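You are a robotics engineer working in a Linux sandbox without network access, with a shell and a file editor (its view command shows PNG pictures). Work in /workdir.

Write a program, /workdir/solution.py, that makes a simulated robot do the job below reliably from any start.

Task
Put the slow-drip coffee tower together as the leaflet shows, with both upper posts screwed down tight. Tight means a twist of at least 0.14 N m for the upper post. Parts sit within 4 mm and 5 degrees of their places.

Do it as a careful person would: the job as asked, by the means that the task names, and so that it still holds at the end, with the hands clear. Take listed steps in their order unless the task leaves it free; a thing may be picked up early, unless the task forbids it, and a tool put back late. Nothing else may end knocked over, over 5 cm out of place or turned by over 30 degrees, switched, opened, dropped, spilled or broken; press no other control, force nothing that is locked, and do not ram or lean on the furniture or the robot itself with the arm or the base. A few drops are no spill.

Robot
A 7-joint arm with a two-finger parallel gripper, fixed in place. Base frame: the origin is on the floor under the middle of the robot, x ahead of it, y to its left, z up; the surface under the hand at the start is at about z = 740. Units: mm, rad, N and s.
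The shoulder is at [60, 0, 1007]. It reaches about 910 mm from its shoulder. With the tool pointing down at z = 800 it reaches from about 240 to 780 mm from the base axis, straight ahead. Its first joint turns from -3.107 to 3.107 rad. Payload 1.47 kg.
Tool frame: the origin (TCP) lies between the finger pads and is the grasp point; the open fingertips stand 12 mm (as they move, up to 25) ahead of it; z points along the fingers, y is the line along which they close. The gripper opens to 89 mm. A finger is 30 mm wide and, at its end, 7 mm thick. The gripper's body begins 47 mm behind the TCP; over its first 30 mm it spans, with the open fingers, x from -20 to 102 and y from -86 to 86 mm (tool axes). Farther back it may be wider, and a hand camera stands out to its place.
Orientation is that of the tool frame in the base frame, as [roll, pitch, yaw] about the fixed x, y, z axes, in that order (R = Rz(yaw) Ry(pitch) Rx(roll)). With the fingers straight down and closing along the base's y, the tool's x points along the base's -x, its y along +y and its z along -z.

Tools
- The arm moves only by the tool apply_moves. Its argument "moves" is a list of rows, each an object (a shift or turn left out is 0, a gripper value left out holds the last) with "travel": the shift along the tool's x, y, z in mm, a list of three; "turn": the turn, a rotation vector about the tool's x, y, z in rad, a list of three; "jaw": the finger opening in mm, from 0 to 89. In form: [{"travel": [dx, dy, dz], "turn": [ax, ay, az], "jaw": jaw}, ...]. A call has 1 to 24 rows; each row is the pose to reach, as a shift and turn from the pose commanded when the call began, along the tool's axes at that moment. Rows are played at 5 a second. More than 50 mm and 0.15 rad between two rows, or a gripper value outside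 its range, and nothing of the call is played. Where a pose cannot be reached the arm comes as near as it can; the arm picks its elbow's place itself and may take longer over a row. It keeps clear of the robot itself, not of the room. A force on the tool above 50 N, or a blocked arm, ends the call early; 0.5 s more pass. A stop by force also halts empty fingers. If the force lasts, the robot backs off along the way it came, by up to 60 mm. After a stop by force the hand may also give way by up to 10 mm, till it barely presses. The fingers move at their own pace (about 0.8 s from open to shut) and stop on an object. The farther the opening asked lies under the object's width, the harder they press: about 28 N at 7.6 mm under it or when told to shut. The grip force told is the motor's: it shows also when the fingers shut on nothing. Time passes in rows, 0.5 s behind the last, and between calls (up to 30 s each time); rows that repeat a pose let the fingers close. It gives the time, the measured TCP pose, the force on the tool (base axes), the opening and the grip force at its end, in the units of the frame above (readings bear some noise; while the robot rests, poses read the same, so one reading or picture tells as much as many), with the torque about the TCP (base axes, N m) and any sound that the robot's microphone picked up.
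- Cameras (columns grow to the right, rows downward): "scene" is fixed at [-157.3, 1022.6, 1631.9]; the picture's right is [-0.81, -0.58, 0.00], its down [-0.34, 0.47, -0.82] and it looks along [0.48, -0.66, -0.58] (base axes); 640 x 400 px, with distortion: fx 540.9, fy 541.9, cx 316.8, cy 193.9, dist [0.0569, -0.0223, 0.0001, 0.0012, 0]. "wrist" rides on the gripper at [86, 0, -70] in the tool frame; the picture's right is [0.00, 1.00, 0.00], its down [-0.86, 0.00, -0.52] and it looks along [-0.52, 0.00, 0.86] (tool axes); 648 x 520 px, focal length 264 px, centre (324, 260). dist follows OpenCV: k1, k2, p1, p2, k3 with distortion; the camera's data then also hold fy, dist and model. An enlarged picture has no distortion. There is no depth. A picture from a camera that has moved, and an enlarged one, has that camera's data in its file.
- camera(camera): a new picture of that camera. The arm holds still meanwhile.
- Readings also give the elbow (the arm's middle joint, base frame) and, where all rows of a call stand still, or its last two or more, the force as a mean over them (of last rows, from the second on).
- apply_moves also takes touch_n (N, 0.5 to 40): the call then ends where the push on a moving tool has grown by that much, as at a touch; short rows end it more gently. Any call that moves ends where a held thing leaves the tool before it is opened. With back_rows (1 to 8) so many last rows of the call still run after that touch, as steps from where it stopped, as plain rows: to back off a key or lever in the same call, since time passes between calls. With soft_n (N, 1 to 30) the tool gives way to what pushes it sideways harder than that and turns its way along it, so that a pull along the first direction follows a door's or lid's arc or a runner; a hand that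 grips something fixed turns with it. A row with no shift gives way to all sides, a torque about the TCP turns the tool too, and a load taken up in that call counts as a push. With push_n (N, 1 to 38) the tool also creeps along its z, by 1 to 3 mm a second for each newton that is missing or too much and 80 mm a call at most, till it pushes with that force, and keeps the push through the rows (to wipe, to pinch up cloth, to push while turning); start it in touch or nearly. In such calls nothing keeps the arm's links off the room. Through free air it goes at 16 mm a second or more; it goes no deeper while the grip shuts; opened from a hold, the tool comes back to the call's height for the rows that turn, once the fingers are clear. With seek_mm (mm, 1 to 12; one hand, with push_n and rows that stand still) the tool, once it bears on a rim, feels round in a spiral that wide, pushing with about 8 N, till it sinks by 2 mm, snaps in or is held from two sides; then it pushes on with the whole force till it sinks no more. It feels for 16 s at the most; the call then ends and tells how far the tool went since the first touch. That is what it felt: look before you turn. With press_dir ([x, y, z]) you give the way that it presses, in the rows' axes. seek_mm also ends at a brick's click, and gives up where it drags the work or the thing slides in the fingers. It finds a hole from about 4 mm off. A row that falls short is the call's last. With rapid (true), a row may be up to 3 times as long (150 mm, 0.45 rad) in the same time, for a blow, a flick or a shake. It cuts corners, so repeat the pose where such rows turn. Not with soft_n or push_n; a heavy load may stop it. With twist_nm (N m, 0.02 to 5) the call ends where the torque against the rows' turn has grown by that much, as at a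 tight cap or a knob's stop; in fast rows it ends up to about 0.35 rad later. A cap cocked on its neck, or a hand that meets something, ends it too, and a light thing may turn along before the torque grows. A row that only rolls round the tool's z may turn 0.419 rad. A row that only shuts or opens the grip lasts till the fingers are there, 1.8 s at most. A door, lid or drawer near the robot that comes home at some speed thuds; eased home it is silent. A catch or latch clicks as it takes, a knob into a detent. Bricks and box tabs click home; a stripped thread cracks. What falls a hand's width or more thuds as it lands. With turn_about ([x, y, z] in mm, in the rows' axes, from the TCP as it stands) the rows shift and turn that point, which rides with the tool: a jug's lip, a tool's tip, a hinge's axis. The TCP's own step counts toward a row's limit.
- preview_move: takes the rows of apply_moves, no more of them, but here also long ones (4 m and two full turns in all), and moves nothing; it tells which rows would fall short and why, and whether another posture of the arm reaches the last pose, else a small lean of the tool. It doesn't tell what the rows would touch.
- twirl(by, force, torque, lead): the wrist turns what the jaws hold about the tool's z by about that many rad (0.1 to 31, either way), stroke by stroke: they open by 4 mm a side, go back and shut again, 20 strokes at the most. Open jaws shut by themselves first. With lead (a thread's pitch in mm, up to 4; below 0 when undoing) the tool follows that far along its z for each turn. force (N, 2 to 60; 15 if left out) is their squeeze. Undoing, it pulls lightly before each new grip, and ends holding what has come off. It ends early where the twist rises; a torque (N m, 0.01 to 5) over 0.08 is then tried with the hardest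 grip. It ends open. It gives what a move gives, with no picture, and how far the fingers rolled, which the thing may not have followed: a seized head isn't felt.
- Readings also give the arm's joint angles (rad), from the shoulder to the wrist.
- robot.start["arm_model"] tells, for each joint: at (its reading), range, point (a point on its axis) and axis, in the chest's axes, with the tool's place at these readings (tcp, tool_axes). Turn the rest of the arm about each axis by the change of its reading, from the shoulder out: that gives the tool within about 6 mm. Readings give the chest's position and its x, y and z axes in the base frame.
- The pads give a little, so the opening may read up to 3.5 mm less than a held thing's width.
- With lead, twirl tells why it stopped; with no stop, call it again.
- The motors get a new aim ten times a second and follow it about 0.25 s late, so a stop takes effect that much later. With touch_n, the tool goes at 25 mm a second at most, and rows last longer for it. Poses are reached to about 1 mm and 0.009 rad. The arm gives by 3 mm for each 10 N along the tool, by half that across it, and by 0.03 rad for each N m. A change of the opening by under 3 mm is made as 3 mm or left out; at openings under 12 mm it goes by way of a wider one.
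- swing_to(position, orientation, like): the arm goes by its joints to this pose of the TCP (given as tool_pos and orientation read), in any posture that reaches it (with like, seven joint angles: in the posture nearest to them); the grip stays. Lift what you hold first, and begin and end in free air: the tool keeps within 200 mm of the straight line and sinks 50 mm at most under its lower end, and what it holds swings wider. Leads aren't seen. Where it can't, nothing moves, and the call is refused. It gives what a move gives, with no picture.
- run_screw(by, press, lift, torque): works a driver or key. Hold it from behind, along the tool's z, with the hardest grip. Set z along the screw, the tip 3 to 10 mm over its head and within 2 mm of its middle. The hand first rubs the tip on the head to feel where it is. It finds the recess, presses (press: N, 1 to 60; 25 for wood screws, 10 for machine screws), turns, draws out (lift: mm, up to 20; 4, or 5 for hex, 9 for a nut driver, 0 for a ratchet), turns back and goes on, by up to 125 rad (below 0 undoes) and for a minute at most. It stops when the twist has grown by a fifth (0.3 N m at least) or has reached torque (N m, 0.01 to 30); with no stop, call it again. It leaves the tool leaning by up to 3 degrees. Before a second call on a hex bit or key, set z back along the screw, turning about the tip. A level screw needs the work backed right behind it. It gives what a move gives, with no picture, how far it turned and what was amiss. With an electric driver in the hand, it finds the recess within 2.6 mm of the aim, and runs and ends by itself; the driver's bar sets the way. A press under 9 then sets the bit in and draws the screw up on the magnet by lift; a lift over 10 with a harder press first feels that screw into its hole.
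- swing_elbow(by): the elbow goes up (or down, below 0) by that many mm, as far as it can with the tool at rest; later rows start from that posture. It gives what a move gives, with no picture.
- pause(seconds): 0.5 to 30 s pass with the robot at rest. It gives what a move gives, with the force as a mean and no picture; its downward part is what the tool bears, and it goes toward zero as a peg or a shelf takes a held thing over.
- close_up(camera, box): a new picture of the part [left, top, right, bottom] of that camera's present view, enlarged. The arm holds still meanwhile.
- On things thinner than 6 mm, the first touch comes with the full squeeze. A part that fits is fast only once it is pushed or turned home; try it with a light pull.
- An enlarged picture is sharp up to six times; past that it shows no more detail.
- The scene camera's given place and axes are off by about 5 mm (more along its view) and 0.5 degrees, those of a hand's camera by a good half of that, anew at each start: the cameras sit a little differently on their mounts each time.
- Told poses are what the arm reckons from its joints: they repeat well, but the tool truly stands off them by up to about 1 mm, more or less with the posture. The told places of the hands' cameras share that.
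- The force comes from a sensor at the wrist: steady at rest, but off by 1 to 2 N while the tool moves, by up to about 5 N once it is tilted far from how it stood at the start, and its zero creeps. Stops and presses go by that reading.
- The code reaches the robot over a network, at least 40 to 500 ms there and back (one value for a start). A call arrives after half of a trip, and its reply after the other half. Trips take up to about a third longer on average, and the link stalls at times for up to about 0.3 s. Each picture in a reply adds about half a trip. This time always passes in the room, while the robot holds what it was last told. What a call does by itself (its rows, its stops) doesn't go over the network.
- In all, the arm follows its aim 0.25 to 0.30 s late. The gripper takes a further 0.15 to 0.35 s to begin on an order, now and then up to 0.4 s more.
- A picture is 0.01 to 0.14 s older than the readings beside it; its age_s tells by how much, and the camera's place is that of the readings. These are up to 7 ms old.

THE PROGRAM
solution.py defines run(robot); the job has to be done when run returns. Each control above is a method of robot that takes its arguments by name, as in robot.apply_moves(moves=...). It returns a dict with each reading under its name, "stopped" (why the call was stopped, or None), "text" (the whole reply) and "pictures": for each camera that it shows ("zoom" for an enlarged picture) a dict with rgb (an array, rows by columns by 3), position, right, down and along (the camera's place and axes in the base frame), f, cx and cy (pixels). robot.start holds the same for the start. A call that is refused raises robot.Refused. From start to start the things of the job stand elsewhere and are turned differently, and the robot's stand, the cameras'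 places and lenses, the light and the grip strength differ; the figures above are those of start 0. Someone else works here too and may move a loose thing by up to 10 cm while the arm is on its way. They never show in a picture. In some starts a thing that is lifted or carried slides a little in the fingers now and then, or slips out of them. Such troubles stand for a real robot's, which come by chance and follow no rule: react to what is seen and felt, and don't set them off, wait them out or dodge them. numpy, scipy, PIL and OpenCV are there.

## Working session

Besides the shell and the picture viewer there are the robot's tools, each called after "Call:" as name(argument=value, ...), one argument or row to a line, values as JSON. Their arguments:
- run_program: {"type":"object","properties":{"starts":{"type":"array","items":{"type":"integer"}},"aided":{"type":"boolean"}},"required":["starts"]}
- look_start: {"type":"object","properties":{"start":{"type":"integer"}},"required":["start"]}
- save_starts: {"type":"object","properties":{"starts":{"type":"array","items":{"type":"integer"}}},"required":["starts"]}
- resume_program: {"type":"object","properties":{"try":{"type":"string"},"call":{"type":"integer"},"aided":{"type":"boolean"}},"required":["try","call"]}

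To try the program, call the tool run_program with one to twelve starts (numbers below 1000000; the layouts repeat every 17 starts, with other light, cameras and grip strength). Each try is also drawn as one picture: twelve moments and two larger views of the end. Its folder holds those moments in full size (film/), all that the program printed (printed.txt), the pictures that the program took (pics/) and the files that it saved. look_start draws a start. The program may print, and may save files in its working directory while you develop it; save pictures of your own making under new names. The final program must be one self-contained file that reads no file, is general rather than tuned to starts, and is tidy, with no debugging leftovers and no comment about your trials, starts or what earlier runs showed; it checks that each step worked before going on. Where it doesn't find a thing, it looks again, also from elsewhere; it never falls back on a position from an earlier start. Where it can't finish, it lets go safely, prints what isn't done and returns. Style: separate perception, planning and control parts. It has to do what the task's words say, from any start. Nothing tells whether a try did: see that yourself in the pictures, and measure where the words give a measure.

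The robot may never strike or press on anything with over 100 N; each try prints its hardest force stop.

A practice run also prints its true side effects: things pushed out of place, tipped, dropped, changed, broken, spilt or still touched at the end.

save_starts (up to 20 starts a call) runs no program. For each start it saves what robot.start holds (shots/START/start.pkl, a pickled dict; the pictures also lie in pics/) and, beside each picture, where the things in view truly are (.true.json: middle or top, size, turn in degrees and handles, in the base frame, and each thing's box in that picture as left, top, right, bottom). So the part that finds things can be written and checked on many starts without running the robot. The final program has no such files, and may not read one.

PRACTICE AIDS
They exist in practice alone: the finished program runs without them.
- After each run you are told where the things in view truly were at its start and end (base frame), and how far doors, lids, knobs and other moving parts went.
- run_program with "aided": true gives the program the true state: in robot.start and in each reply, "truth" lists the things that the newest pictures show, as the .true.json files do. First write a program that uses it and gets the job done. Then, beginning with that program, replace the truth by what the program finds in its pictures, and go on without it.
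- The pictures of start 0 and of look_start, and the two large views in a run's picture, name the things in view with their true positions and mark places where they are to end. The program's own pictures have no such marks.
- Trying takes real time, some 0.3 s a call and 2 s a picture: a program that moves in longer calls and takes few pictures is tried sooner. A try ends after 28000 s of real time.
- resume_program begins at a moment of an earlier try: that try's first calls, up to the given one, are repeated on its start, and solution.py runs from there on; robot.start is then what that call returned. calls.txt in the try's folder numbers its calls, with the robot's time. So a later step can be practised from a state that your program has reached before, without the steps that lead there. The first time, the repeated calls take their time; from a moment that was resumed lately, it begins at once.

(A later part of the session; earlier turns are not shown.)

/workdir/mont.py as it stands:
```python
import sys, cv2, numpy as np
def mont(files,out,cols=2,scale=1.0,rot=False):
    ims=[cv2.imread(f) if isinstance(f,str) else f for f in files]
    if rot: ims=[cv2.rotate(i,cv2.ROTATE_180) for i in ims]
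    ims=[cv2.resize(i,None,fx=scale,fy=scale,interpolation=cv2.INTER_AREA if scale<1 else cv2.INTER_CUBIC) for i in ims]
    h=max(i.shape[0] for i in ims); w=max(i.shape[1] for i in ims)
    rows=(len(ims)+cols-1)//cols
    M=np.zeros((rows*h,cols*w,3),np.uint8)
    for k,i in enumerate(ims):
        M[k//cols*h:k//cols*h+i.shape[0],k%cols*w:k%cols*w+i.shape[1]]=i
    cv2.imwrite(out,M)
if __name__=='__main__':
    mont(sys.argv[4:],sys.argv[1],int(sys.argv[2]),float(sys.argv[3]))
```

```bash
cd /workdir; cat src/5_planning.py
```

```text
# ======================================================================================
# Planning: reach, room, grasps and routes
# ======================================================================================

STEP_SHIFT, STEP_TURN = 36.0, 0.125     # between two poses of a path
TIGHT, ROOMY = 1.5, 20.0                # the least clearance at a grasp or a seat, and on the way between them
LIFT = 22.0                             # takes a part out of its holder
CRUISING_HEIGHT = 110.0                 # above the table on long ways, in case a thing has been moved there
POST_GRIP = 71.0                        # the TCP's height above the shelf as the turning of a post begins


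def line(start, end, shift=STEP_SHIFT, turn=STEP_TURN):
    """Poses along the straight way from start to end, the start left out."""
    length = max(np.linalg.norm((end - start)[:3, 3]) / shift, np.linalg.norm(turn_of(end @ inverse(start))) / turn)
    return [between(start, end, share) for share in np.linspace(0, 1, max(1, int(np.ceil(length))) + 1)[1:]]


def backed_off(tool, distance):
    return shifted(tool, -distance * tool[:3, 2])


class Kinematics:
    """The arm's joints, with the elbow kept in the upright plane through the shoulder."""

    FREE_JOINTS = [0, 1, 3, 4, 5, 6]

    def __init__(self, start):
        model, chest = start["arm_model"], pose(start["chest position"], np.array(start["chest axes"]).T)
        self.zero, self.home = np.array(model["at"]), tool_pose(start)
        self.pivots, self.axes = apply(chest, np.array(model["point"])), unit(model["axis"] @ chest[:3, :3].T)
        self.low, self.high = (np.array(model["range"]) + [0.1, -0.1]).T
        self.low[[1, 3]], self.high[3] = (-1.4, 0.5), 2.95
        self.shoulder = self.pivots[1]

    def forward(self, joints):
        """The tool's pose, and a point on each joint's axis with the direction of that axis."""
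        frame, pivots, axes = np.eye(4), [], []
        for pivot, axis, angle in zip(self.pivots, self.axes, joints - self.zero):
            pivots.append(apply(frame, pivot))
            axes.append(frame[:3, :3] @ axis)
            turn = rotation(axis * angle)
            frame = frame @ pose(pivot - turn @ pivot, turn)
        return frame @ self.home, np.array(pivots), np.array(axes)

    def solve(self, tool, near=None):
        """Joint angles for a pose of the tool, or None if it is out of reach."""
        if near is None:
            near = np.array([heading(backed_off(tool, 200)[:3, 3] - self.shoulder), 0.1, 0, 1.6, 0, 1.3, 0])
            offset = inverse(self.forward(near)[0]) @ tool
            near[6] = np.arctan2(offset[1, 0] - offset[0, 1], offset[0, 0] + offset[1, 1])
        joints = np.clip(near, self.low, self.high)
        for _ in range(25):
            reached, pivots, axes = self.forward(joints)
            error = np.r_[(tool - reached)[:3, 3] / 300, cv2.Rodrigues(tool[:3, :3] @ reached[:3, :3].T)[0][:, 0]]
            if np.abs(error).max() < 1e-3:
                return joints
            slopes = np.c_[np.cross(axes, reached[:3, 3] - pivots) / 300, axes][self.FREE_JOINTS]
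            change = slopes @ np.linalg.solve(slopes.T @ slopes + 1e-3 * np.eye(6), error)
            joints[self.FREE_JOINTS] += change / max(1.0, 2 * np.abs(change).max())
            joints = np.clip(joints, self.low, self.high)
        return None

    def at_ease(self, tool):
        """Joint angles for a pose that the arm reaches with something to spare, or None."""
        joints = self.solve(tool)
        return joints if joints is not None and np.minimum(joints - self.low, self.high - joints).min() > 0.12 else None

    def underside(self, joints):
        """Points under the forearm and the wrist."""
        elbow, _, wrist, flange = self.forward(joints)[1][3:]
        spine = np.vstack([np.linspace(elbow, wrist, 12), np.linspace(wrist, flange, 5)])
        return (spine[:, None] + np.vstack([circle(55, -30, 25)[0], circle(25, -62, 25)[0]])).reshape(-1, 3)


class Terrain:
    """The height of whatever is on and round the table, as seen from above."""

    CELL, MARGINS = PLAN_CELL / 3, (TIGHT, 3.0, 5.0, 8.0, 13.0, ROOMY)

    def __init__(self, table, things):
        self.heights = np.kron(table.height + table.surroundings, np.ones((3, 3))).astype(np.float32)
        for points in (thing.points for thing in things):
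            np.maximum.at(self.heights, self.cells(points), points[:, 2])
        self.heights = cv2.morphologyEx(self.heights, cv2.MORPH_CLOSE, np.ones((3, 3), np.uint8))
        self.grown, heights, done = {}, self.heights, 0
        for margin in self.MARGINS:
            heights = cv2.dilate(heights, disc(round(margin / self.CELL) - done))
            self.grown[margin], done = heights + margin, round(margin / self.CELL)

    def cells(self, points):
        whole = ((points[..., :2] - FLOOR_PLAN[0, 0, :2]) / self.CELL + 1.5).astype(int)
        whole = np.clip(whole, 0, np.array(self.heights.shape) - 1)
        return whole[..., 0], whole[..., 1]

    def open_spot(self, table):
        """The middle of a wide, flat and handy patch of the table or of a board."""
        spots = []
        for height in (table.height, table.height + BOARD_TOP):
            flat = np.uint8(table.top & (np.abs(self.heights[1::3, 1::3] - height) < 2))
            width = np.minimum(PLAN_CELL * cv2.distanceTransform(flat, cv2.DIST_L2, 3), 90)
            merit = width - np.abs(np.linalg.norm(FLOOR_PLAN, axis=2) - 520) / 8
            spots.append((merit.max(), FLOOR_PLAN.reshape(-1, 3)[merit.argmax()] + height * UP))
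        return max(spots, key=lambda spot: spot[0])[1]

    def room(self, points):
        """The widest of the margins that all these points keep, or 0."""
        cells, kept = self.cells(points), 0.0
        for margin in self.MARGINS:
            if (points[:, 2] < self.grown[margin][cells]).any():
                break
            kept = margin
        return kept


@dataclass(eq=False)
class Hold:
    """A way to have a part in the fingers."""

    kind: Kind
    frame: np.ndarray       # the part's pose in the tool frame
    width: float
    cost: float = 0.0

    @cached_property
    def points(self):
        return apply(self.frame, self.kind.shape.points)

    @property
    def depth(self):
        """How far the hand has to back off for the fingers to be clear of the part."""
        return fingertip(self.width) - self.points[np.abs(self.points[:, 0]) < 30, 2].min() + 8

    def tool_for(self, frame, like):
        """The tool's pose that puts the part in this frame, spun about its axis to stay nearest to another pose."""
        held = like @ self.frame
        if self.kind.round:
            frame = pose(frame[:3, 3], held[:3, :3] @ axes_along(frame[:3, 2] @ held[:3, :3]))
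        elif frame[:3, 0] @ held[:3, 0] < 0:
            frame = frame @ turned(np.pi * UP)
        return frame @ inverse(self.frame)

    def can_lift(self, frame):
        """Whether a part in this frame can be held so without the fingers pointing upward."""
        return abs(angle_between(self.frame[:3, 2], -UP) - angle_between(frame[:3, 2], UP)) < np.pi / 2 + 0.05

    @cached_property
    def fits(self):
        """Whether the hand can slide onto the part, and touches it with the pads alone even if a little off."""
        def gap(opening, shift):
            return self.kind.shape.distance(apply(inverse(self.frame), hand_points(opening) + shift)).min()

        return (all(gap(self.width + 1.6, off * self.frame[:3, 2]) > 0.3 for off in (-2.2, 2.2))
                and all(gap(self.width + 6, -back * UP) > 1.7 for back in (0, 6, 12, 20)))


@cache
def holds(kind):
    """The ways to hold a kind of part, the best first: square, deep and in the middle of the pads."""
    found = {}
    offsets = (0, -7, 7, -11, 11) if kind.round else (0, -25, 25, -50, 50, -75, 75, -100, 100, -110, 110)
    pitches = range(-150, 151, 15) if kind.round else range(-45, 46, 15)
    for (width, low, high), degrees, offset in product(kind.grips, pitches, offsets):
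        pitch, tip = np.radians(degrees), fingertip(width)
        axes = rotation(pitch * Y) @ rotation(np.pi * Y)
        lowest = max(low, high - 30) if abs(degrees) < 50 else low
        for height, inset in product(spread(lowest + 3, high - 3, 12), (3.5, 5.5, 7.5, 11, 17)):
            aside = offset * X if kind.round else axes @ (offset * X)
            hold = Hold(kind, pose(aside + (tip - inset) * UP - height * axes[:, 2], axes), width)
            strip = lattice([0] if kind.round else np.arange(-124, 125, 4), [0], np.arange(low + 0.25, high, 0.5))
            x, _, z = apply(hold.frame, strip).T
            on_pad = (np.abs(x) < 13.5) & (z < tip - 1.2) & (z > tip - 38)
            contact = 0.5 * on_pad.sum() * (1 if kind.round else 0.3)
            if contact >= 6.5:
                hold.cost = (1.2 * abs(pitch) + 14 / min(contact, 24) + abs(x[on_pad].mean()) / 15
                             + abs(offset) / 40 * (not kind.round) + 0.3 * (width != kind.grips[0][0]))
                found.setdefault((width, degrees, *np.round(hold.frame[:3, 3] / 1.5)), hold)
    return sorted(found.values(), key=lambda hold: hold.cost)


@dataclass
class Stance:
    """A pose of the tool at a grasp or a seat, and how wide the fingers open there."""

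    tool: np.ndarray
    opening: float
    cost: float


@dataclass
class Transfer:
    hold: Hold
    pick: Stance
    seat: np.ndarray
    place: Stance

    @property
    def cost(self):
        return self.hold.cost + self.pick.cost + self.place.cost


class Planner:
    def __init__(self, kinematics):
        self.kinematics = kinematics

    def reaches(self, tool, terrain):
        joints = self.kinematics.at_ease(tool)
        return joints is not None and terrain.room(self.kinematics.underside(joints)) >= 8

    def stance(self, frame, hold, terrain, rise, limit=np.inf):
        """The best stance for a part with this pose and hold, from which the hand can also rise so far."""
        if hold.kind.round:
            frame = pose(frame[:3, 3], axes_along(frame[:3, 2]))
            spins = heading(frame[:3, 2]) + np.arange(24) * np.pi / 12
            attitudes = [turned(spin * UP) for spin in spins]
        else:
            attitudes = [np.eye(4), turned(np.pi * UP)]
        options = []
        for attitude in attitudes:
            tool = frame @ attitude @ inverse(hold.frame)
            outward = unit((tool[:3, 3] - self.kinematics.shoulder) * [1, 1, 0])
            cost = 0.5 * (1 - tool[:3, 0] @ unit(outward + UP)) + (1 + tool[2, 2]) * (1.5 - outward @ tool[:3, 2])
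            cost += abs(tool[2, 1])
            if tool[2, 2] < 0.05 and cost < limit:
                for gap, dearer in ((6, 0), (3.5, 0.6)):
                    hand = hand_points(hold.width, hold.width + 2 * gap)
                    room = terrain.room(apply(tool, hand[::9])) and terrain.room(apply(tool, hand))
                    room = room and min(room, terrain.room(apply(backed_off(tool, hold.depth), hand)))
                    if room:
                        options.append(Stance(tool, hold.width + 2 * gap, cost + dearer + 5 / room))
                    if room >= 8:
                        break
        for option in sorted(options, key=lambda option: option.cost):
            if option.cost < limit and all(self.reaches(tool, terrain) for tool in (
                    shifted(option.tool, rise * UP), option.tool, backed_off(option.tool, hold.depth))):
                return option
        return None

    def transfer(self, part, seat, terrain, choice=None):
        """The best way to take a part to a seat, by any hold or by one of a choice; None if there is none."""
        best, least = None, np.inf
        for hold in choice or holds(part.kind):
            if hold.cost + 0.8 < least and hold.can_lift(part.frame) and hold.can_lift(seat) and hold.fits:
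                pick = self.stance(part.frame, hold, terrain, LIFT, least - hold.cost - 0.4)
                place = pick and self.stance(seat, hold, terrain, part.kind.entry + 12, least - hold.cost - pick.cost)
                if place:
                    best = Transfer(hold, pick, seat, place)
                    least = best.cost
        return best

    def removal(self, part, berths, terrain):
        """The way to take a part to the first of these berths that it can be taken to, or None."""
        choice = [hold for hold in holds(part.kind)
                  if hold.can_lift(part.frame) and hold.fits and self.stance(part.frame, hold, terrain, LIFT)]
        return next(filter(None, (choice and self.transfer(part, berth, terrain, choice) for berth in berths)), None)

    def over_post(self, seat):
        """The pose for turning a post: along its axis, or leaning as little as the arm's reach demands; or None."""
        outward = level(heading(seat[:3, 3] - self.kinematics.shoulder))
        upright = rotation(heading(outward) * UP) @ rotation(np.pi * X)
        tools = (pose(apply(seat, POST_GRIP * UP), rotation(lean * np.cross(outward, UP)) @ upright)
                 for lean in np.radians(np.arange(7)))
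        return next((tool for tool in tools if self.kinematics.at_ease(tool) is not None), None)

    def climb(self, tool, body, terrain):
        """Poses straight above the tool, drawn in or out where the arm's reach demands it, with their joint angles."""
        inward = unit((self.kinematics.shoulder - tool[:3, 3]) * [1, 1, 0])
        ladder, joints = [], None
        for _ in range(14):
            for draw in (0, 10, -10, 22, -22, 35):
                rung = shifted(tool, 25 * UP * bool(ladder) + draw * inward)
                joints = self.kinematics.solve(rung, ladder[-1][1] if ladder else None)
                if joints is not None and (not draw or not ladder or terrain.room(apply(rung, body)) >= 3):
                    break
            else:
                return ladder
            tool = rung
            ladder.append((tool, joints))
        return ladder

    def route(self, start, goal, body, terrain):
        """The way up from the start, over all that is in the way and down to the goal, or None.

        Its legs are the rise, the crossing, the fall, and the last stretch down, where room is short.
        """
        up, down = self.climb(start, body, terrain), self.climb(goal, body, terrain)
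        clear = [next((k for k, (tool, _) in enumerate(ladder) if terrain.room(apply(tool, body)) >= ROOMY), None)
                 for ladder in (up, down)]
        if None in clear:
            return None
        lowest = min(up[clear[0]][0][2, 3], down[clear[1]][0][2, 3])
        if np.linalg.norm((goal - start)[:2, 3]) > 220:
            lowest = max(lowest, NOMINAL_TABLE + CRUISING_HEIGHT - (body @ start[2, :3]).min())
        for height in np.arange(0, 400, 25) + lowest:
            top = [max(first, sum(tool[2, 3] < height for tool, _ in ladder[:-1]))
                   for first, ladder in zip(clear, (up, down))]
            crossing = self.arc(up[top[0]][1], down[top[1]][1], body, terrain)
            if crossing:
                rise, fall = ([tool for tool, _ in ladder[:k + 1]] for ladder, k in zip((up, down), top))
                return rise[1:], crossing, fall[clear[1]:-1][::-1], fall[:clear[1]][::-1]
        return None

    def arc(self, start, end, body, terrain):
        """The tool's poses as the joints turn evenly from start to end, or None if that way isn't clear."""
        poses = []
        for joints in np.linspace(start, end, 2 + int(np.abs(end - start) @ [40, 40, 0, 30, 12, 14, 9])):
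            poses.append(self.kinematics.forward(joints)[0])
            if terrain.room(apply(poses[-1], body)) < ROOMY or terrain.room(self.kinematics.underside(joints)) < 8:
                return None
        return poses

    def aimed(self, eye, target, mount):
        """The tool's pose that puts the camera at the eye, with the target in view ahead of the fingers."""
        outward = level(heading(eye - self.kinematics.shoulder))
        side, ray = np.cross(UP, outward), unit(target - eye)
        ray = unit(ray - 0.7 * (ray @ side) * side)
        across = unit(np.cross(ray, outward))
        axes = np.c_[np.cross(across, ray), across, ray] @ rotation(0.24 * Y)
        return pose(eye - axes @ mount[:3, 3], axes)

    def vantage(self, target, bearing, distance, mount, terrain):
        """A pose for a slanting look at the target from about that bearing (0 is from beyond it), or None."""
        options = product(np.arange(-4, 5) * 0.35, (0.62, 0.4, 0.2), (0, 60, 130, 220))
        for turn, slant, farther in sorted(options, key=lambda option: np.abs(option) @ [1, -3, 1 / 150]):
            away = level(heading(target - self.kinematics.shoulder) + bearing + turn)
            eye = target + (distance + farther) * (np.sin(slant) * away + np.cos(slant) * UP)
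            tool = self.aimed(eye, target, mount)
            if terrain.room(apply(tool, hand_points(WIDEST_OPENING))) >= ROOMY and self.reaches(tool, terrain):
                return tool
        return None

    def lookouts(self, tool, body, held, target, sight_from, terrain, others, last=None):
        """Two poses near the tool's and turned like it, from which the camera sees the target from apart."""
        options, probes = [], target.probes
        asides = [np.zeros(3)] + [far * level(heading(tool[:3, 1]) + k * np.pi / 4) for far in (50, 100) for k in range(8)]
        for aside, rise in product(asides, (20, 60, 110, 170)):
            candidate = shifted(tool, aside + rise * UP)
            if terrain.room(apply(candidate, body[::5])) >= ROOMY:
                sight = sight_from(candidate)
                shown = probes[sight.shows(probes, others)]
                if held:
                    shown = shown[~Thing(held.kind, candidate @ held.frame).hides(shown, sight.eye, glass_too=True)]
                if len(shown) > 3:
                    options.append((len(shown) / np.linalg.norm(sight.eye - target.middle) ** 0.5, candidate))
        chosen = [] if last is None else [last]
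        while len(chosen) < 2:
            rays = [sight_from(candidate).eye - target.middle for candidate in chosen]
            options.sort(key=lambda option: -option[0] * np.prod(
                [min(angle_between(ray, sight_from(option[1]).eye - target.middle), 0.55) for ray in rays]))
            best = next((candidate for _, candidate in options if self.reaches(candidate, terrain)
                         and terrain.room(apply(candidate, body)) >= ROOMY), None)
            if best is None:
                break
            chosen.insert(0, best)
        return chosen
```

```bash
cd /workdir; cat src/6_control.py; cat debug.py dev.py build.py
```

```text
# ======================================================================================
# Control
# ======================================================================================

class Trouble(Exception):
    """Something has not gone as planned."""


class Arm:
    """The robot's moves and the hand's readings.

    Rows count from the pose last commanded, which the hand only reaches to within a millimetre. That pose,
    the aim, is reckoned from the rows sent and from the readings since the last stop.
    """

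    def __init__(self, robot):
        self.robot = robot
        self.note(robot.start)
        self.reckon()

    def note(self, reply):
        self.tool, self.joints = tool_pose(reply), np.array(reply["joint angles"])
        self.opening, self.force = reply["opening"], np.array(reply["wrist_force"])
        return reply

    def reckon(self, sent=None):
        if sent is None or self.off_by(sent) > 3:
            self.aim, self.readings = self.tool, 1
        else:
            self.readings = min(self.readings + 1, 8)
            self.aim = between(sent, self.tool, 1 / self.readings)

    def off_by(self, target):
        """How far the hand is from a pose, at its worst within a finger's length."""
        error = inverse(self.tool) @ target
        return np.linalg.norm(error[:3, 3]) + 60 * np.linalg.norm(turn_of(error))

    def play(self, poses, **options):
        """Plays the poses as rows; gives why they were stopped, if they were."""
        while poses:
            batch, poses = poses[:24], poses[24:]
            steps = [inverse(self.aim) @ target for target in batch]
            rows = [{"travel": step[:3, 3].tolist(), "turn": turn_of(step).tolist()} for step in steps]
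            stopped = self.note(self.robot.apply_moves(moves=rows, **options))["stopped"]
            self.reckon(None if stopped else batch[-1])
            if stopped or (poses and self.off_by(batch[-1]) > 8):
                return stopped or "the arm lags behind"
        return None

    def follow(self, path):
        """Goes along a path through free air, easing in and out."""
        if not path:
            return
        fine = [tool for a, b in zip([self.aim] + path, path) for tool in line(a, b, STEP_SHIFT / 8, STEP_TURN / 8)]
        rows = [fine[k] for k in range(min(3, len(fine) - 1), len(fine) - 3, 8)] + fine[-3:-2] + fine[-1:]
        stopped = self.play(rows)
        if stopped or self.off_by(path[-1]) > 15:
            raise Trouble(f"a move fell short ({stopped})")

    def feel(self, path, step=5.0, touch=6.0):
        """Goes slowly along a path; tells whether a touch stopped it."""
        rows = [tool for a, b in zip([self.aim] + path, path) for tool in line(a, b, step, 0.04)]
        return self.play(rows, touch_n=touch) is not None

    def lower(self, home):
        """Lowers the hand till it bears on something, giving way to lead-ins; tells how far short of home it is."""
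        goal, short = shifted(home, -4 * UP), np.inf
        while True:
            self.feel([goal], 1.5, 5)
            before, short = short, (self.tool - home)[2, 3]
            if short < 1.5 or short > before - 0.7:
                return short
            goal[:2, 3] = self.tool[:2, 3]

    def seek(self, home, push):
        """Feels round for the hole under the hand and presses down there; tells how far short of home it ends."""
        down = -UP @ self.aim[:3, :3]
        self.note(self.robot.apply_moves(moves=4 * [{}], push_n=push, seek_mm=3.0, press_dir=down.tolist()))
        self.reckon()
        return (self.tool - home)[2, 3]

    def jaw(self, opening):
        self.note(self.robot.apply_moves(moves=[{"jaw": float(opening)}]))

    def swing(self, tool, joints):
        angles = Rotation.from_matrix(tool[:3, :3]).as_euler("xyz")
        try:
            self.note(self.robot.swing_to(position=tool[:3, 3].tolist(), orientation=angles.tolist(), like=joints.tolist()))
            self.reckon()
        except self.robot.Refused:
            self.unwind()
            self.follow([tool])

    def unwind(self):
        """Rolls the wrist back to the middle of its range."""
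        self.follow([self.aim @ turned(-share * self.joints[6] * UP) for share in (0.5, 1.0)])

    def raise_elbow(self):
        if abs(np.sin(self.joints[1]) * np.sin(self.joints[2])) > 0.3:
            self.note(self.robot.swing_elbow(by=200.0))
            self.reckon()

    def twirl(self, **arguments):
        reply = self.note(self.robot.twirl(**arguments))
        self.reckon()
        return reply


class Camera:
    """The hand camera."""

    def __init__(self, robot, arm):
        self.robot, self.arm, self.correction = robot, arm, np.eye(4)
        picture = robot.start["pictures"]["wrist"]
        self.mount = inverse(arm.tool) @ camera_pose(picture)
        self.focal, self.centre = picture["f"], np.array([picture["cx"], picture["cy"]])
        self.size = np.array(picture["rgb"].shape[1::-1])

    def sight_from(self, tool):
        return Sight(tool @ self.mount @ self.correction, self.focal, self.centre, self.size, tool, self.arm.opening)

    def whole(self, aim):
        picture = self.robot.camera(camera="wrist")["pictures"]["wrist"]
        return View(picture, self.mount, self.correction, self.arm.opening, aim)

    def close_up(self, points, border):
        """An enlarged picture of these points and so many mm round them."""
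        sight, aim = self.sight_from(self.arm.tool), points.mean(0)
        pixels, border = sight.project(points), border * self.focal / max(sight.depth(aim), 30)
        low, high = (np.clip(corner, 0, self.size) for corner in (pixels.min(0) - border, pixels.max(0) + border))
        extent = self.size * np.clip(((high - low) / self.size).max(), 0.2, 1)
        corner = np.clip((low + high - extent) / 2, 0, self.size - extent)
        picture = self.robot.close_up(camera="wrist", box=[*corner.tolist(), *(corner + extent).tolist()])
        return View(picture["pictures"]["zoom"], self.mount, self.correction, self.arm.opening, aim)


# ---- development hooks
import pickle, time, traceback, os
np.set_printoptions(precision=2, suppress=True, linewidth=170)
LOG = open("log.txt", "w"); SHOTS = []; JOB = []; DEPTH = [0]; DUMPS = []
def log(*a):
    print(f"[{JOB[0].arm.time if JOB else 0:.0f} {time.process_time():.0f} c{CALLS[0]}]", *a, file=LOG, flush=True)
CALLS = [0]
def wrap(cls, name):
    def deco(f):
        orig = getattr(cls, name)
        setattr(cls, name, lambda *a, **k: f(orig, *a, **k))
    return deco
def gwrap(name):
    def deco(f):
        orig = globals()[name]
        globals()[name] = lambda *a, **k: f(orig, *a, **k)
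    return deco
@wrap(Job, "__init__")
def _(orig, self, robot):
    orig(self, robot); JOB.append(self)
@wrap(Arm, "note")
def _(orig, self, reply):
    self.time = reply["time_s"]; self.reply = reply; CALLS[0] += bool(JOB)
    st = reply["stopped"]
    extra = [l for l in reply["text"].split("\n") if l.split(":")[0] not in ("time_s", "tool_pos", "orientation", "wrist_force", "mean force", "moment", "opening", "finger_force", "joint angles", "elbow", "chest position", "chest axes", "stopped", "joints allow a turn about the tool's z of") and not l.endswith("can: row 1")]
    if JOB and (extra or (st and "by as much as was asked" not in st)): log("  NOTE:", st, extra, reply["wrist_force"], reply["tool_pos"], reply["opening"])
    return orig(self, reply)
@wrap(View, "__init__")
def _(orig, self, picture, mount, correction, opening, aim):
    orig(self, picture, mount, correction, opening, aim); self.number = len(SHOTS); CALLS[0] += 1
    j = JOB[0]
    SHOTS.append({**{k: v for k, v in picture.items() if k != "rgb"}, "mount": mount, "opening": opening, "aim": aim, "q": j.arm.joints, "hold": j.hold and (j.hold.kind.name, j.hold.frame)})
def brief(t): return f"{t.kind.name} {t.middle.round(1)} tilt {np.degrees(angle_between(t.axis, UP)):.1f} score {t.score:.2f}"
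def pack(t): return (t.kind.name, BOARDS.get(t.kind, 0), t.frame, t.score)
def state():
    j = JOB[0]; w = j.place
    return dict(correction=j.camera.correction, table={**w.table.__dict__, "refuted": []}, base=pack(w.base), boards=[pack(t) for t in w.boards], loose=[pack(t) for t in w.loose],
                placed=[(s.kind.name, s.along, s.height, pack(t)) for s, t in w.placed.items()], mount=j.camera.mount, tight=[s.along for s in j.tight])
FITS = []
def dump(name, **more):
    pickle.dump(dict(shots=SHOTS, fits=FITS, start={k: v for k, v in JOB[0].arm.robot.start.items() if k != "pictures"}, **state(), **more), open(name, "wb"))
@wrap(Workplace, "review")
def _(orig, self, views):
    n = len(DUMPS); DUMPS.append(n); dump(f"before{n}.pkl", views=[v.number for v in views]); known = self.things()
    orig(self, views); log(f"review {n} views {views[0].number}-{views[-1].number} base", self.base.frame[:3, 3], "mount", JOB[0].camera.correction[:3, 3], "missing", [k.name for k in PARTS if self.missing(k)])
    for t in self.things():
        if t not in known and t.kind not in BOARDS or n == 0: log("    new", brief(t))
    for t in known:
        if t not in self.things() and t.kind not in BOARDS: log("    gone", brief(t))
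    if n == 0: dump("survey.pkl")
@wrap(Workplace, "has_left_its_seat")
def _(orig, self, step, views):
    r = orig(self, step, views); part = self.placed[step]; others = self.near(part); vs = nearest_views(views, part, others)
    if len(vs) > 1 and (r or not JOB[0].pending()): log("    left", r, step.kind.name, step.along, f"there {refine(part, vs, FIXED, others, (2, 1)).score:.2f}", diff(part, refit(part, vs, others)))
    return r
@wrap(Job, "set_down")
def _(orig, self, frame, stance):
    log("  set down", frame[:3, 3], frame[:3, 2]); return orig(self, frame, stance)
@wrap(Arm, "seek")
def _(orig, self, home, push):
    r = orig(self, home, push); log("    SEEK", push, "to", (self.tool - home)[:3, 3], self.opening); return r
def diff(a, b): return f"d {b.middle - a.middle} {np.degrees(turn_of(b.frame @ inverse(a.frame))).round(1)} score {b.score:.2f}"
@gwrap("measure")
def _(orig, thing, views, others):
    r = orig(thing, views, others); FITS.append(("measure", [v.number for v in views], pack(r or thing), [pack(o) for o in others]))
    log("    measure", thing.kind.name, [v.number for v in views], r and diff(thing, r)); return r
@gwrap("refit_in_hand")
def _(orig, held, view):
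    r = orig(held, view); FITS.append(("hand", [view.number], pack(r), [pack(held)])); R = view.tool[:3, :3]
    big = np.linalg.norm(r.points - held.points, axis=1).max() > 2.5
    log("    SLID" if big else "    hand", view.number, f"d {(r.middle - held.middle) @ R} {np.degrees(turn_of(r.frame @ inverse(held.frame)) @ R).round(1)} score {r.score:.2f}"); return r
@wrap(Workplace, "is_seated")
def _(orig, self, step, part):
    r = orig(self, step, part)
    if part not in self.loose and step not in self.placed: log("    seated", r, diff(Thing(step.kind, self.seat(step)), part))
    return r
@wrap(Job, "fit")
def _(orig, self, step):
    log("STEP", step.kind.name, step.along); return orig(self, step)
@wrap(Job, "take")
def _(orig, self, part, tr):
    h = tr.hold; log(f"  take {brief(part)} costs {h.cost:.1f} {tr.pick.cost:.1f} {tr.place.cost:.1f} foot {h.frame[:3, 3]} ax {h.frame[:3, 2]}")
    orig(self, part, tr); log("    taken", self.arm.opening)
@wrap(Arm, "lower")
def _(orig, self, home):
    a, c = (self.tool - home)[:3, 3], CALLS[0]; r = orig(self, home); log("    lower from", a, "to", (self.tool - home)[:3, 3], "calls", CALLS[0] - c, self.opening); return r
@wrap(Job, "feel_plate")
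def _(orig, self):
    r = orig(self); log("plate felt", round(r - PLATE, 2), "seen", self.place.base.frame[2, 3].round(2)); return r
@wrap(Job, "report")
def _(orig, self, trouble):
    log("TROUBLE", trouble, self.arm.tool[:3, 3], self.arm.opening); DUMPS.append(0); dump(f"trouble{len(DUMPS)}.pkl")
    TROUBLES.append(str(trouble))
    if len(TROUBLES) > 7 or (len(TROUBLES) > 2 and len(set(TROUBLES[-3:])) == 1): raise RuntimeError("too many troubles")
TROUBLES = []
_run = run
def run(robot):
    try: _run(robot)
    except Exception: log(traceback.format_exc()); print(traceback.format_exc()[-120:])
    finally: dump("end.pkl"); log("end"); print(len(TROUBLES), "troubles")
import glob, pickle, json, time, sys, os
os.environ.setdefault('OPENBLAS_NUM_THREADS','1')
for _f in sorted(glob.glob('/workdir/src/[0-9]_*.py')): exec(compile(open(_f).read(),_f,'exec'))
from mont import mont
np.set_printoptions(precision=2,suppress=True,linewidth=170)
_a=np.arcsin(0.5172); MOUNT=pose([85.65,0,-70.35],np.c_[[0,1,0],[-np.cos(_a),0,-np.sin(_a)],[-np.sin(_a),0,np.cos(_a)]])
def mkview(p,M=np.eye(4),dist=400):
    v=View(p,MOUNT,M,p.get('opening',88.7),p['aim'] if 'aim' in p else np.array(p['position'])+dist*np.array(p['along'])); v.rgb=p['rgb']; return v
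def load(s):
    V,T,S=pickle.load(open(f'/workdir/data/v{s}.pkl','rb')); return dict(V),T,S
def geo(name):
    p=json.load(open(f'/workdir/geo/{name}.json')); p['rgb']=cv2.imread(f'/workdir/geo/{name}.png')[...,::-1]; return p
def overlay(view,things,scale=1,others=(),masked=True,dot=10):
    im=cv2.resize(view.rgb[...,::-1],None,fx=scale,fy=scale,interpolation=cv2.INTER_CUBIC)
    for t in things:
        P,_,w=view.outline(t,150 if t.kind.round else 300,others)
        for (u,v),ww in zip((view.project(P)+0.5)*scale-0.5,w): cv2.circle(im,(int(u*16),int(v*16)),dot,(0,255,0) if ww>.9 else (255,0,255),-1,cv2.LINE_AA,4)
    return im
def crop(view,thing,size=300,margin=1.25,**k):
    c=view.project(thing.middle); r=thing.kind.shape.radius*margin*view.focal/view.depth(thing.middle); s=size/2/r
    im=overlay(view,[thing],s,**k) if s<4 else overlay(view,[thing],4,**k); s=min(s,4)
    im=cv2.getRectSubPix(im,(int(2*r*s),)*2,tuple(float(x) for x in (c+.5)*s-.5)); return cv2.resize(im,(size,size))
KINDS={'tower base':BASE,'drip server':SERVER,'server funnel':FUNNEL,'grounds cylinder':CYLINDER,'drip spreader':SPREADER,'drip valve':VALVE,'water globe':GLOBE,'globe lid':LID,'post finial':FINIAL,'tower shelf':SHELF}
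BYNAME={k.name:k for k in PARTS+(BASE,STAND)}
def unpack(p): return Thing([k for k,h in BOARDS.items() if h==p[1]][0] if p[0]=='board' else BYNAME[p[0]],p[2],p[3])
class Run:
    def __init__(s,d,name='end'):
        s.d=d=glob.glob(f'/workdir/runs/*{d}')[-1]; s.__dict__.update(pickle.load(open(f'{d}/{name}.pkl','rb')))
        s.files=sorted((f for f in glob.glob(d+'/pics/*.png') if not os.path.basename(f).startswith('000')),key=lambda f:int(os.path.basename(f).split('_')[0]))
        t=Table.__new__(Table); t.__dict__.update(s.table); s.table=t
        s.base=unpack(s.base); s.boards=[unpack(p) for p in s.boards]; s.loose=[unpack(p) for p in s.loose]; s.placed=[unpack(p[3]) for p in s.placed]
    def view(s,n,M=None):
        p=dict(s.shots[n]); p['rgb']=cv2.imread(s.files[n])[...,::-1]
        v=View(p,p['mount'],s.correction if M is None else M,p['opening'],p['aim']); v.rgb=p['rgb']; return v
import glob,sys
s=''.join(open(f).read() for f in sorted(glob.glob('/workdir/src/[0-9]_*.py')))
for extra in sys.argv[1:]: s+=open(extra).read()
open('/workdir/solution.py','w').write(s); print(len(s.splitlines()),'lines')
```

```bash
cd /workdir; cat src/7_job.py
```

```text
# ======================================================================================
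# The job
# ======================================================================================

TIGHTENING_TORQUE, THREAD_PITCH, THREAD_LENGTH, POST_OPENING = 0.22, 1.0, 5.0, 36.0
FELT_WITHIN, SEATED_WITHIN, UPRIGHT_WITHIN = 2.0, 3.0, np.radians(4)
HOVER = 7.0
MOST_TRIES = 7                          # at any one step of the leaflet


class Workplace:
    """What is known to be where."""

    def __init__(self):
        self.steps, self.table, self.base = leaflet(), None, None
        self.boards, self.loose, self.placed = [], [], {}

    def things(self, *but):
        return [thing for thing in (self.base, *self.boards, *self.loose, *self.placed.values())
                if thing is not None and thing not in but]

    def near(self, thing):
        """The things round this one, except those that it is made up of."""
        return [other for other in self.things(thing) if other.distance(thing.middle) < 130 + thing.kind.shape.radius
                and not (thing.kind is STAND and np.median(thing.distance(other.probes)) < 2)]

    def terrain(self, *but):
        return Terrain(self.table, self.things(*but))

    def missing(self, kind):
        return 2 - sum(thing.kind is kind for thing in self.things())

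    def bearer(self, step):
        return self.placed.get(step.support, self.base)

    def landmark(self, step):
        """What to go by in finding the step's seat: its bearer, and with the base the posts once both are on."""
        posts = sum(part.kind is POST for part in self.placed.values())
        return Thing(STAND, self.base.frame) if posts == 2 and step.support is None else self.bearer(step)

    def seat(self, step):
        """Where the step's part belongs, going by what bears it."""
        along, height = (step.support.along, step.support.height) if step.support in self.placed else (0, 0)
        return self.bearer(step).frame @ pose([step.along - along, 0, step.height - height])

    def is_seated(self, step, part):
        off = part.middle - Thing(step.kind, self.seat(step)).middle
        return np.linalg.norm(off) < SEATED_WITHIN + THREAD_LENGTH * (step.kind is POST) and angle_between(
            part.axis, UP) < UPRIGHT_WITHIN

    def burdens(self, part):
        """The loose parts that lie on this one."""
        return [other for other in self.loose if other is not part and other.middle[2] > part.middle[2]
                and part.distance(other.points - 3 * UP).min() < min(0, part.distance(other.points).min() - 1)]

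    def berths(self, part):
        """Poses in which a part could be set aside, the handiest first: upright, lying, or tipped to right itself."""
        kind, berths = part.kind, []
        for board, (x, y) in product(self.boards if kind.spout else (), HOLDERS):
            holder = Thing(kind, board.frame @ pose([BOARDS[board.kind] * x, y, HOLDER_TOP - kind.entry]))
            if all(other.distance(holder.middle) > 55 for other in self.loose):
                berths.append(holder.frame)
        spot = self.terrain(part).open_spot(self.table)
        for tilt in (0,) * (not kind.spout) + (90, 60) * kind.round:
            for axes in all_round(np.radians(tilt), np.pi / 2):
                thing = Thing(kind, pose(axes=axes))
                berths.append(shifted(thing.frame, spot - [*thing.middle[:2], thing.points[:, 2].min()]))
        return berths

    def move_tower(self, frame):
        if frame[:3, 0] @ self.base.frame[:3, 0] < 0:
            frame = frame @ turned(np.pi * UP)
        motion = frame @ inverse(self.base.frame)
        for thing in (self.base, *self.placed.values()):
            thing.frame = motion @ thing.frame

    def has_left_its_seat(self, step, views):
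        """Whether the views speak plainly against a placed part being where it was put."""
        part = self.placed[step]
        others = self.near(part)
        views = nearest_views(views, part, others)
        if len(views) < 2 or any(later.support is step for later in self.placed):
            return False
        there, seen = refine(part, views, FIXED, others, (2, 1)), refit(part, views, others)
        return there.score < 0.5 * FOUND or (seen.score > there.score + 0.1 and not self.is_seated(step, seen))

    def review(self, views):
        """Brings all this up to date from new views: refits what is there, strikes what is gone and seeks it."""
        base = confirm(self.base, views, self.near(self.base))
        for base in [base] if base else self.table.find(BASE, 1, views, []):
            self.move_tower(base.frame)
        self.boards = [confirm(board, views, self.near(board)) or board for board in self.boards]
        for step in reversed(self.steps):
            if step in self.placed and self.has_left_its_seat(step, views):
                self.loose.append(self.placed.pop(step))
        seen = {thing: confirm(thing, views, self.near(thing)) for thing in self.loose}
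        self.loose = [thing for thing in seen.values() if thing]
        for kind in filter(self.missing, PARTS):
            self.look_for(kind, views, [thing for thing in seen if thing.kind is kind and not seen[thing]])
        for step in self.steps:
            if step not in self.placed and step.support in (None, *self.placed):
                for part in [part for part in self.loose if part.kind is step.kind and self.is_seated(step, part)][:1]:
                    self.loose.remove(part)
                    self.placed[step] = Thing(step.kind, self.seat(step))

    def look_for(self, kind, views, lost):
        """Looks for the missing parts of a kind, first where the lost ones were."""
        spots = [np.r_[thing.middle[:2], thing.points[:, 2].min()] for thing in lost]
        if kind is POST:
            pegs = [apply(board.frame, np.array([BOARDS[board.kind] * PEG[0], PEG[1], 0])) for board in self.boards]
            spots += [peg for peg in pegs if all(thing.distance(peg + 50 * UP) > 0 for thing in self.loose)]
        found = self.table.find(kind, self.missing(kind), views, self.things(), spots)
        self.loose += found
        if kind is SHELF and len(self.boards) < 2:
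            boards = [self.table.board_under(shelf, views) for shelf in found]
            self.boards += [board for board in boards if board.score > 0.6 * FOUND]


class Job:
    def __init__(self, robot):
        self.arm, self.kinematics, self.place = Arm(robot), Kinematics(robot.start), Workplace()
        self.camera, self.planner = Camera(robot, self.arm), Planner(self.kinematics)
        self.hold, self.taken_from, self.focus = None, None, None
        self.has_bearings, self.tight = False, set()

    # ---- getting about

    def body(self):
        """Points on the hand and on what it holds, in the tool frame."""
        hand = hand_points(round(self.arm.opening))
        return np.vstack([hand, self.hold.points]) if self.hold else hand

    def go(self, goal):
        """Takes the hand, with what it holds, over everything in the way to a pose."""
        route = self.planner.route(self.arm.aim, goal, self.body(), self.place.terrain())
        if route is None:
            raise Trouble("there is no clear way for the hand")
        rise, crossing, fall, last = route
        self.arm.follow(rise)
        self.arm.follow(crossing)
        self.arm.raise_elbow()
        self.arm.follow(fall)
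        if last and self.arm.feel(last):
            raise Trouble("the hand met something on its way down")

    def high_above(self, angle):
        """A pose for a wide view in that direction from the robot, and the spot that it looks at."""
        foot = self.kinematics.shoulder * [1, 1, 0] + NOMINAL_TABLE * UP
        target = foot + 540 * level(angle)
        return self.planner.aimed(foot + 440 * level(angle) + 540 * UP, target, self.camera.mount), target

    def withdraw(self):
        """Takes the hand up and away from everything."""
        tool = self.high_above(heading(self.arm.tool[:3, 3] - self.kinematics.shoulder))[0]
        try:
            self.go(tool)
        except Trouble:
            self.arm.feel([shifted(self.arm.aim, max(0, tool[2, 3] - 60 - self.arm.aim[2, 3]) * UP)], touch=10)
            self.arm.swing(tool, self.kinematics.solve(tool))

    # ---- looking

    def overview(self, headings):
        """Whole pictures from high above."""
        views = []
        for angle in np.radians(headings):
            tool, target = self.high_above(angle)
            if views:
                self.arm.follow([tool])
            else:
                self.arm.swing(tool, self.kinematics.solve(tool))
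            views.append(self.camera.whole(target))
        return views

    def look_round(self, points, bearings, distance, border):
        """Pictures of these points from several sides."""
        views, target = [], (points.min(0) + points.max(0)) / 2
        if (self.arm.tool[:3, 3] - target) @ np.cross(UP, target) < 0:
            bearings = bearings[::-1]
        for bearing in bearings:
            tool = self.planner.vantage(target, bearing, distance, self.camera.mount, self.place.terrain())
            if tool is not None:
                self.go(tool)
                views.append(self.camera.close_up(points, border))
        return views

    def look_at(self, thing, tool, last=None):
        """Refits a thing from two close pictures, taken with the hand near this pose and turned like it."""
        views, others = [], self.place.near(thing)
        for lookout in self.planner.lookouts(tool, self.body(), self.hold, thing, self.camera.sight_from,
                                             self.place.terrain(), others, last):
            self.go(lookout)
            views.append(self.camera.close_up(thing.points, 15))
            if self.hold:
                views[-1].mask(Thing(self.hold.kind, self.arm.tool @ self.hold.frame))
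        seen = measure(thing, views, others)
        if seen is None:
            self.focus = thing.middle
            self.place.table.refuted.append(Thing(thing.kind, thing.frame))
            raise Trouble(f"a {thing.kind.name} is not where it was")
        return seen

    def get_bearings(self):
        """Finds the table, the base and the boards, and calibrates the camera on the base."""
        place, wide = self.place, []
        place.loose, place.boards = [], []
        for headings in ((-25, 0, 25, 50, 75), (62, 37, 12, -12, -37, -62)):
            wide += self.overview(headings)
            place.table = Table(wide)
            bases = place.table.find(BASE, 1, wide, [])
            if bases:
                break
        else:
            raise Trouble("the base is nowhere to be seen")
        place.base, views = bases[0], []
        for spin in (-2.2, -0.75, 0.75, 2.2):
            axes = rotation((heading(place.base.middle) + spin) * UP) @ rotation(np.pi * X)
            self.go(pose(place.base.frame[:3, 3] + 235 * UP, axes))
            views.append(self.camera.close_up(place.base.points, 12))
        views += self.look_round(place.base.points, (1.5, np.pi, -1.5), 270, 12) + wide
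        place.base = calibrate(place.base, views)[0]
        place.base, self.camera.correction = calibrate(place.base, views, self.feel_plate() - PLATE)
        place.table.height = place.base.frame[2, 3]
        place.table.trace(wide)
        place.loose = place.table.find(SHELF, 2, wide, [place.base])
        boards = [place.table.board_under(shelf, wide) for shelf in place.loose]
        place.boards = [board for board in boards if board.score > 0.6 * FOUND]
        self.has_bearings = True

    def feel_plate(self):
        """The height of the base's plate, from a light touch with the shut fingers."""
        base = self.place.base.frame
        across = base[:3, 1] * np.sign(base[:3, 1] @ base[:3, 3])
        tool = pose(base[:3, 3] + (PLATE + fingertip(0)) * UP, rotation(heading(across) * UP) @ rotation(np.pi * X))
        self.arm.jaw(0)
        self.go(shifted(tool, 8 * UP))
        touched = self.arm.feel([shifted(tool, -8 * UP)], 1.0, 4)
        height = self.arm.tool[2, 3] - fingertip(0)
        self.arm.feel([shifted(self.arm.aim, 20 * UP)])
        if not touched:
            raise Trouble("the base's plate is not where it was seen")
        return height

    def survey(self):
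        """Looks over the work area, ever more widely, till every part has been found."""
        place = self.place
        usual = [(zone.middle - 15 * place.table.back, 230) for zone in (place.base, *place.boards)]
        rounds = [(usual, 0.0), (place.table.zones(), 0.4), (usual, -0.5)]
        for zones, turn in rounds if self.focus is None else [([(self.focus, 160)], 0.0)] + rounds:
            views = []
            for middle, radius in sorted(zones, key=lambda zone: heading(zone[0])):
                area = circle(radius, place.table.height + 15, 50)[0] + middle * [1, 1, 0]
                views += self.look_round(area, np.array([1.15, 2.45, -2.45, -1.15]) + turn, 140 + 1.3 * radius, 0)
            place.review(views)
            if not any(map(place.missing, PARTS)):
                break
        self.focus = None

    # ---- handling parts

    def take(self, part, transfer):
        hold, tool, opening = transfer.hold, transfer.pick.tool, transfer.pick.opening
        self.arm.jaw(opening)
        seen = self.look_at(part, shifted(tool, hold.depth * UP), backed_off(tool, hold.depth + 12))
        tool, part.frame = seen.frame @ inverse(part.frame) @ tool, seen.frame
        self.focus = part.middle
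        if self.arm.feel([backed_off(tool, hold.depth), tool]):
            if self.arm.off_by(tool) > 4:
                self.let_go(opening, hold.depth)
                raise Trouble(f"the fingers met something beside a {part.kind.name}")
            self.arm.play([backed_off(self.arm.aim, 1.5)])
        grasped = inverse(self.arm.tool) @ part.frame
        self.arm.jaw(0)
        self.hold = Hold(part.kind, shifted(grasped, -apply(grasped, part.kind.shape.middle)[1] * Y), hold.width)
        if not self.holding() or self.arm.feel([shifted(self.arm.aim, LIFT * UP)], touch=15):
            self.let_go(opening, hold.depth)
            raise Trouble(f"a {part.kind.name} could not be lifted")
        self.place.loose.remove(part)
        self.taken_from = part.frame, Stance(tool, opening, 0)

    def holding(self):
        return self.hold is not None and abs(self.arm.opening - self.hold.width) < 3.5

    def let_go(self, opening, depth):
        self.hold = None
        self.arm.jaw(opening)
        self.arm.feel([backed_off(self.arm.aim, depth + 12)])

    def check_hold(self):
        """Sees how the part sits in the fingers now; tells whether it has slid."""
        if not self.holding():
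            raise Trouble(f"a {self.hold.kind.name} has slipped out of the fingers")
        held = Thing(self.hold.kind, self.arm.tool @ self.hold.frame)
        seen = refit_in_hand(held, self.camera.close_up(held.points, 22))
        self.hold = Hold(seen.kind, inverse(self.arm.tool) @ seen.frame, self.hold.width)
        return np.linalg.norm(seen.points - held.points, axis=1).max() > 2.5

    def line_up(self, step, stance):
        """Brings the held part over its seat, as both are now seen; gives the stance with the part at home."""
        place, above = self.place, (step.kind.entry + HOVER) * UP
        seen = self.look_at(place.landmark(step), shifted(stance.tool, above))
        if step.support is None:
            place.move_tower(seen.frame)
        place.bearer(step).frame = seen.frame
        for look in range(5):
            if self.check_hold():
                stance = self.planner.stance(place.seat(step), self.hold, place.terrain(), above[2])
                if stance is None:
                    raise Trouble(f"a {step.kind.name} has slid too far in the fingers")
            elif look:
                break
            self.go(shifted(self.hold.tool_for(place.seat(step), stance.tool), above))
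        stance = Stance(self.hold.tool_for(place.seat(step), stance.tool), stance.opening, 0)
        self.arm.feel([shifted(stance.tool, above)])
        return stance

    def put(self, step, stance):
        """Seats the held part, and sees that it sits right."""
        place, allowance = self.place, FELT_WITHIN + THREAD_LENGTH * (step.kind is POST)
        for push in (10.0, 16.0, 25.0):
            stance = self.line_up(step, stance)
            short = self.arm.lower(stance.tool)
            if short > allowance and self.holding():
                short = self.arm.seek(stance.tool, push)
            if short < allowance and self.holding():
                break
            self.arm.feel([shifted(self.arm.aim, (step.kind.entry + HOVER) * UP)], touch=15)
        else:
            raise Trouble(f"a {step.kind.name} does not go into its place")
        part = Thing(step.kind, place.seat(step))
        place.loose.append(part)
        self.focus = part.middle
        self.let_go(stance.opening, self.hold.depth)
        seen = refine(part, [self.camera.close_up(part.points, 12)], RESTING, place.near(part), CLOSE_REACHES)
        if seen.score < FOUND or not place.is_seated(step, seen):
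            raise Trouble(f"a {step.kind.name} does not sit right")
        place.loose.remove(part)
        place.placed[step] = part

    def set_down(self, frame, stance):
        """Sets the held part down off the tower."""
        self.check_hold()
        home = self.hold.tool_for(frame, stance.tool)
        self.go(shifted(home, LIFT * UP))
        if self.arm.lower(home) > 8:
            self.arm.seek(home, 10.0)
        self.place.loose.append(Thing(self.hold.kind, self.arm.tool @ self.hold.frame))
        self.let_go(stance.opening, self.hold.depth)

    def make_room(self, parts):
        """Sets one of these parts down more handily, or else moves one of their neighbours away."""
        place = self.place
        gaps = {other: min(other.distance(part.probes).min() for part in parts) for other in place.loose}
        for mover in sorted((other for other in gaps if gaps[other] < 80 and not place.burdens(other)), key=gaps.get):
            transfer = self.planner.removal(mover, place.berths(mover), place.terrain(mover))
            if transfer:
                self.take(mover, transfer)
                return self.set_down(transfer.seat, transfer.place)
        raise Trouble(f"no {parts[0].kind.name} can be reached")

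    def fit(self, step):
        """Takes a part of the step's kind to its seat, or makes room for that."""
        place, seat = self.place, self.place.seat(step)
        parts = [part for part in place.loose if part.kind is step.kind]
        if not parts:
            raise Trouble(f"no {step.kind.name} is to be found")
        for part in sorted(parts, key=lambda part: np.linalg.norm(part.middle - seat[:3, 3])):
            transfer = not place.burdens(part) and self.planner.transfer(part, seat, place.terrain(part))
            if transfer:
                self.take(part, transfer)
                return self.put(step, transfer.place)
        return self.make_room(parts)

    def tighten(self, step):
        """Screws an upper post down till it takes the torque, and sees that it has come down on the shelf."""
        place, post = self.place, self.place.placed[step]
        tool = self.planner.over_post(place.seat(step))
        if tool is None:
            raise Trouble("a post is too far off to be turned")
        self.focus = post.middle
        self.arm.jaw(POST_OPENING)
        self.go(tool)
        resists = any("twist" in (self.arm.twirl(
            by=31.0, force=15.0, torque=TIGHTENING_TORQUE, lead=THREAD_PITCH)["stopped"] or "") for _ in range(4))
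        self.arm.jaw(POST_OPENING)
        self.arm.unwind()
        seen = self.look_at(post, self.arm.aim)
        if not resists or np.linalg.norm(seen.frame[:3, 3] - place.seat(step)[:3, 3]) > SEATED_WITHIN:
            raise Trouble("a post is not screwed down")
        post.frame = seen.frame
        self.tight.add(step)

    # ---- the whole

    def pending(self):
        self.tight &= set(self.place.placed)
        return [step for step in self.place.steps
                if step not in (self.tight if step.kind is POST else self.place.placed)]

    def inspect_tower(self):
        """Looks the finished tower over from all round."""
        points = np.vstack([thing.points[::20] for thing in (self.place.base, *self.place.placed.values())])
        self.place.review(self.look_round(points, (1.0, 2.0, np.pi, -2.0, -1.0), 330, 12))

    def empty_hand(self):
        """Sets down whatever is held: where it came from or, failing that, on what is under it."""
        try:
            if self.holding():
                self.set_down(*self.taken_from)
        except Trouble:
            if self.holding():
                self.arm.feel([shifted(self.arm.aim, -400 * UP)], touch=4)
                self.let_go(self.hold.width + 12, self.hold.depth)
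        if self.hold:
            self.hold, self.focus = None, self.arm.tool[:3, 3]

    def take_stock(self):
        """Empties the hand and finds out how things lie now."""
        self.empty_hand()
        if self.place.base:
            self.withdraw()
        if not self.has_bearings:
            self.get_bearings()
        self.survey()

    def assemble(self):
        """Works through the leaflet, taking stock anew after each trouble."""
        tries, informed = Counter(), False
        while self.pending() and tries[self.pending()[0]] < MOST_TRIES:
            tries[self.pending()[0]] += 1
            try:
                if not informed:
                    self.take_stock()
                informed = True
                for step in self.pending()[:1]:
                    if step in self.place.placed:
                        self.tighten(step)
                    else:
                        self.fit(step)
                if not self.pending():
                    self.inspect_tower()
            except (Trouble, self.arm.robot.Refused) as trouble:
                self.report(trouble)
                informed = False

    def finish(self):
        """Leaves the hand empty and clear of everything."""
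        try:
            self.empty_hand()
            if self.place.base:
                self.withdraw()
        except (Trouble, self.arm.robot.Refused) as trouble:
            self.report(trouble)

    def report(self, trouble):
        print(f"Trouble: {trouble}.")


def run(robot):
    job = Job(robot)
    job.assemble()
    job.finish()
    pending = job.pending()
    print("Not done: " + ", ".join(step.kind.name for step in pending) if pending else "The tower is complete.")
```

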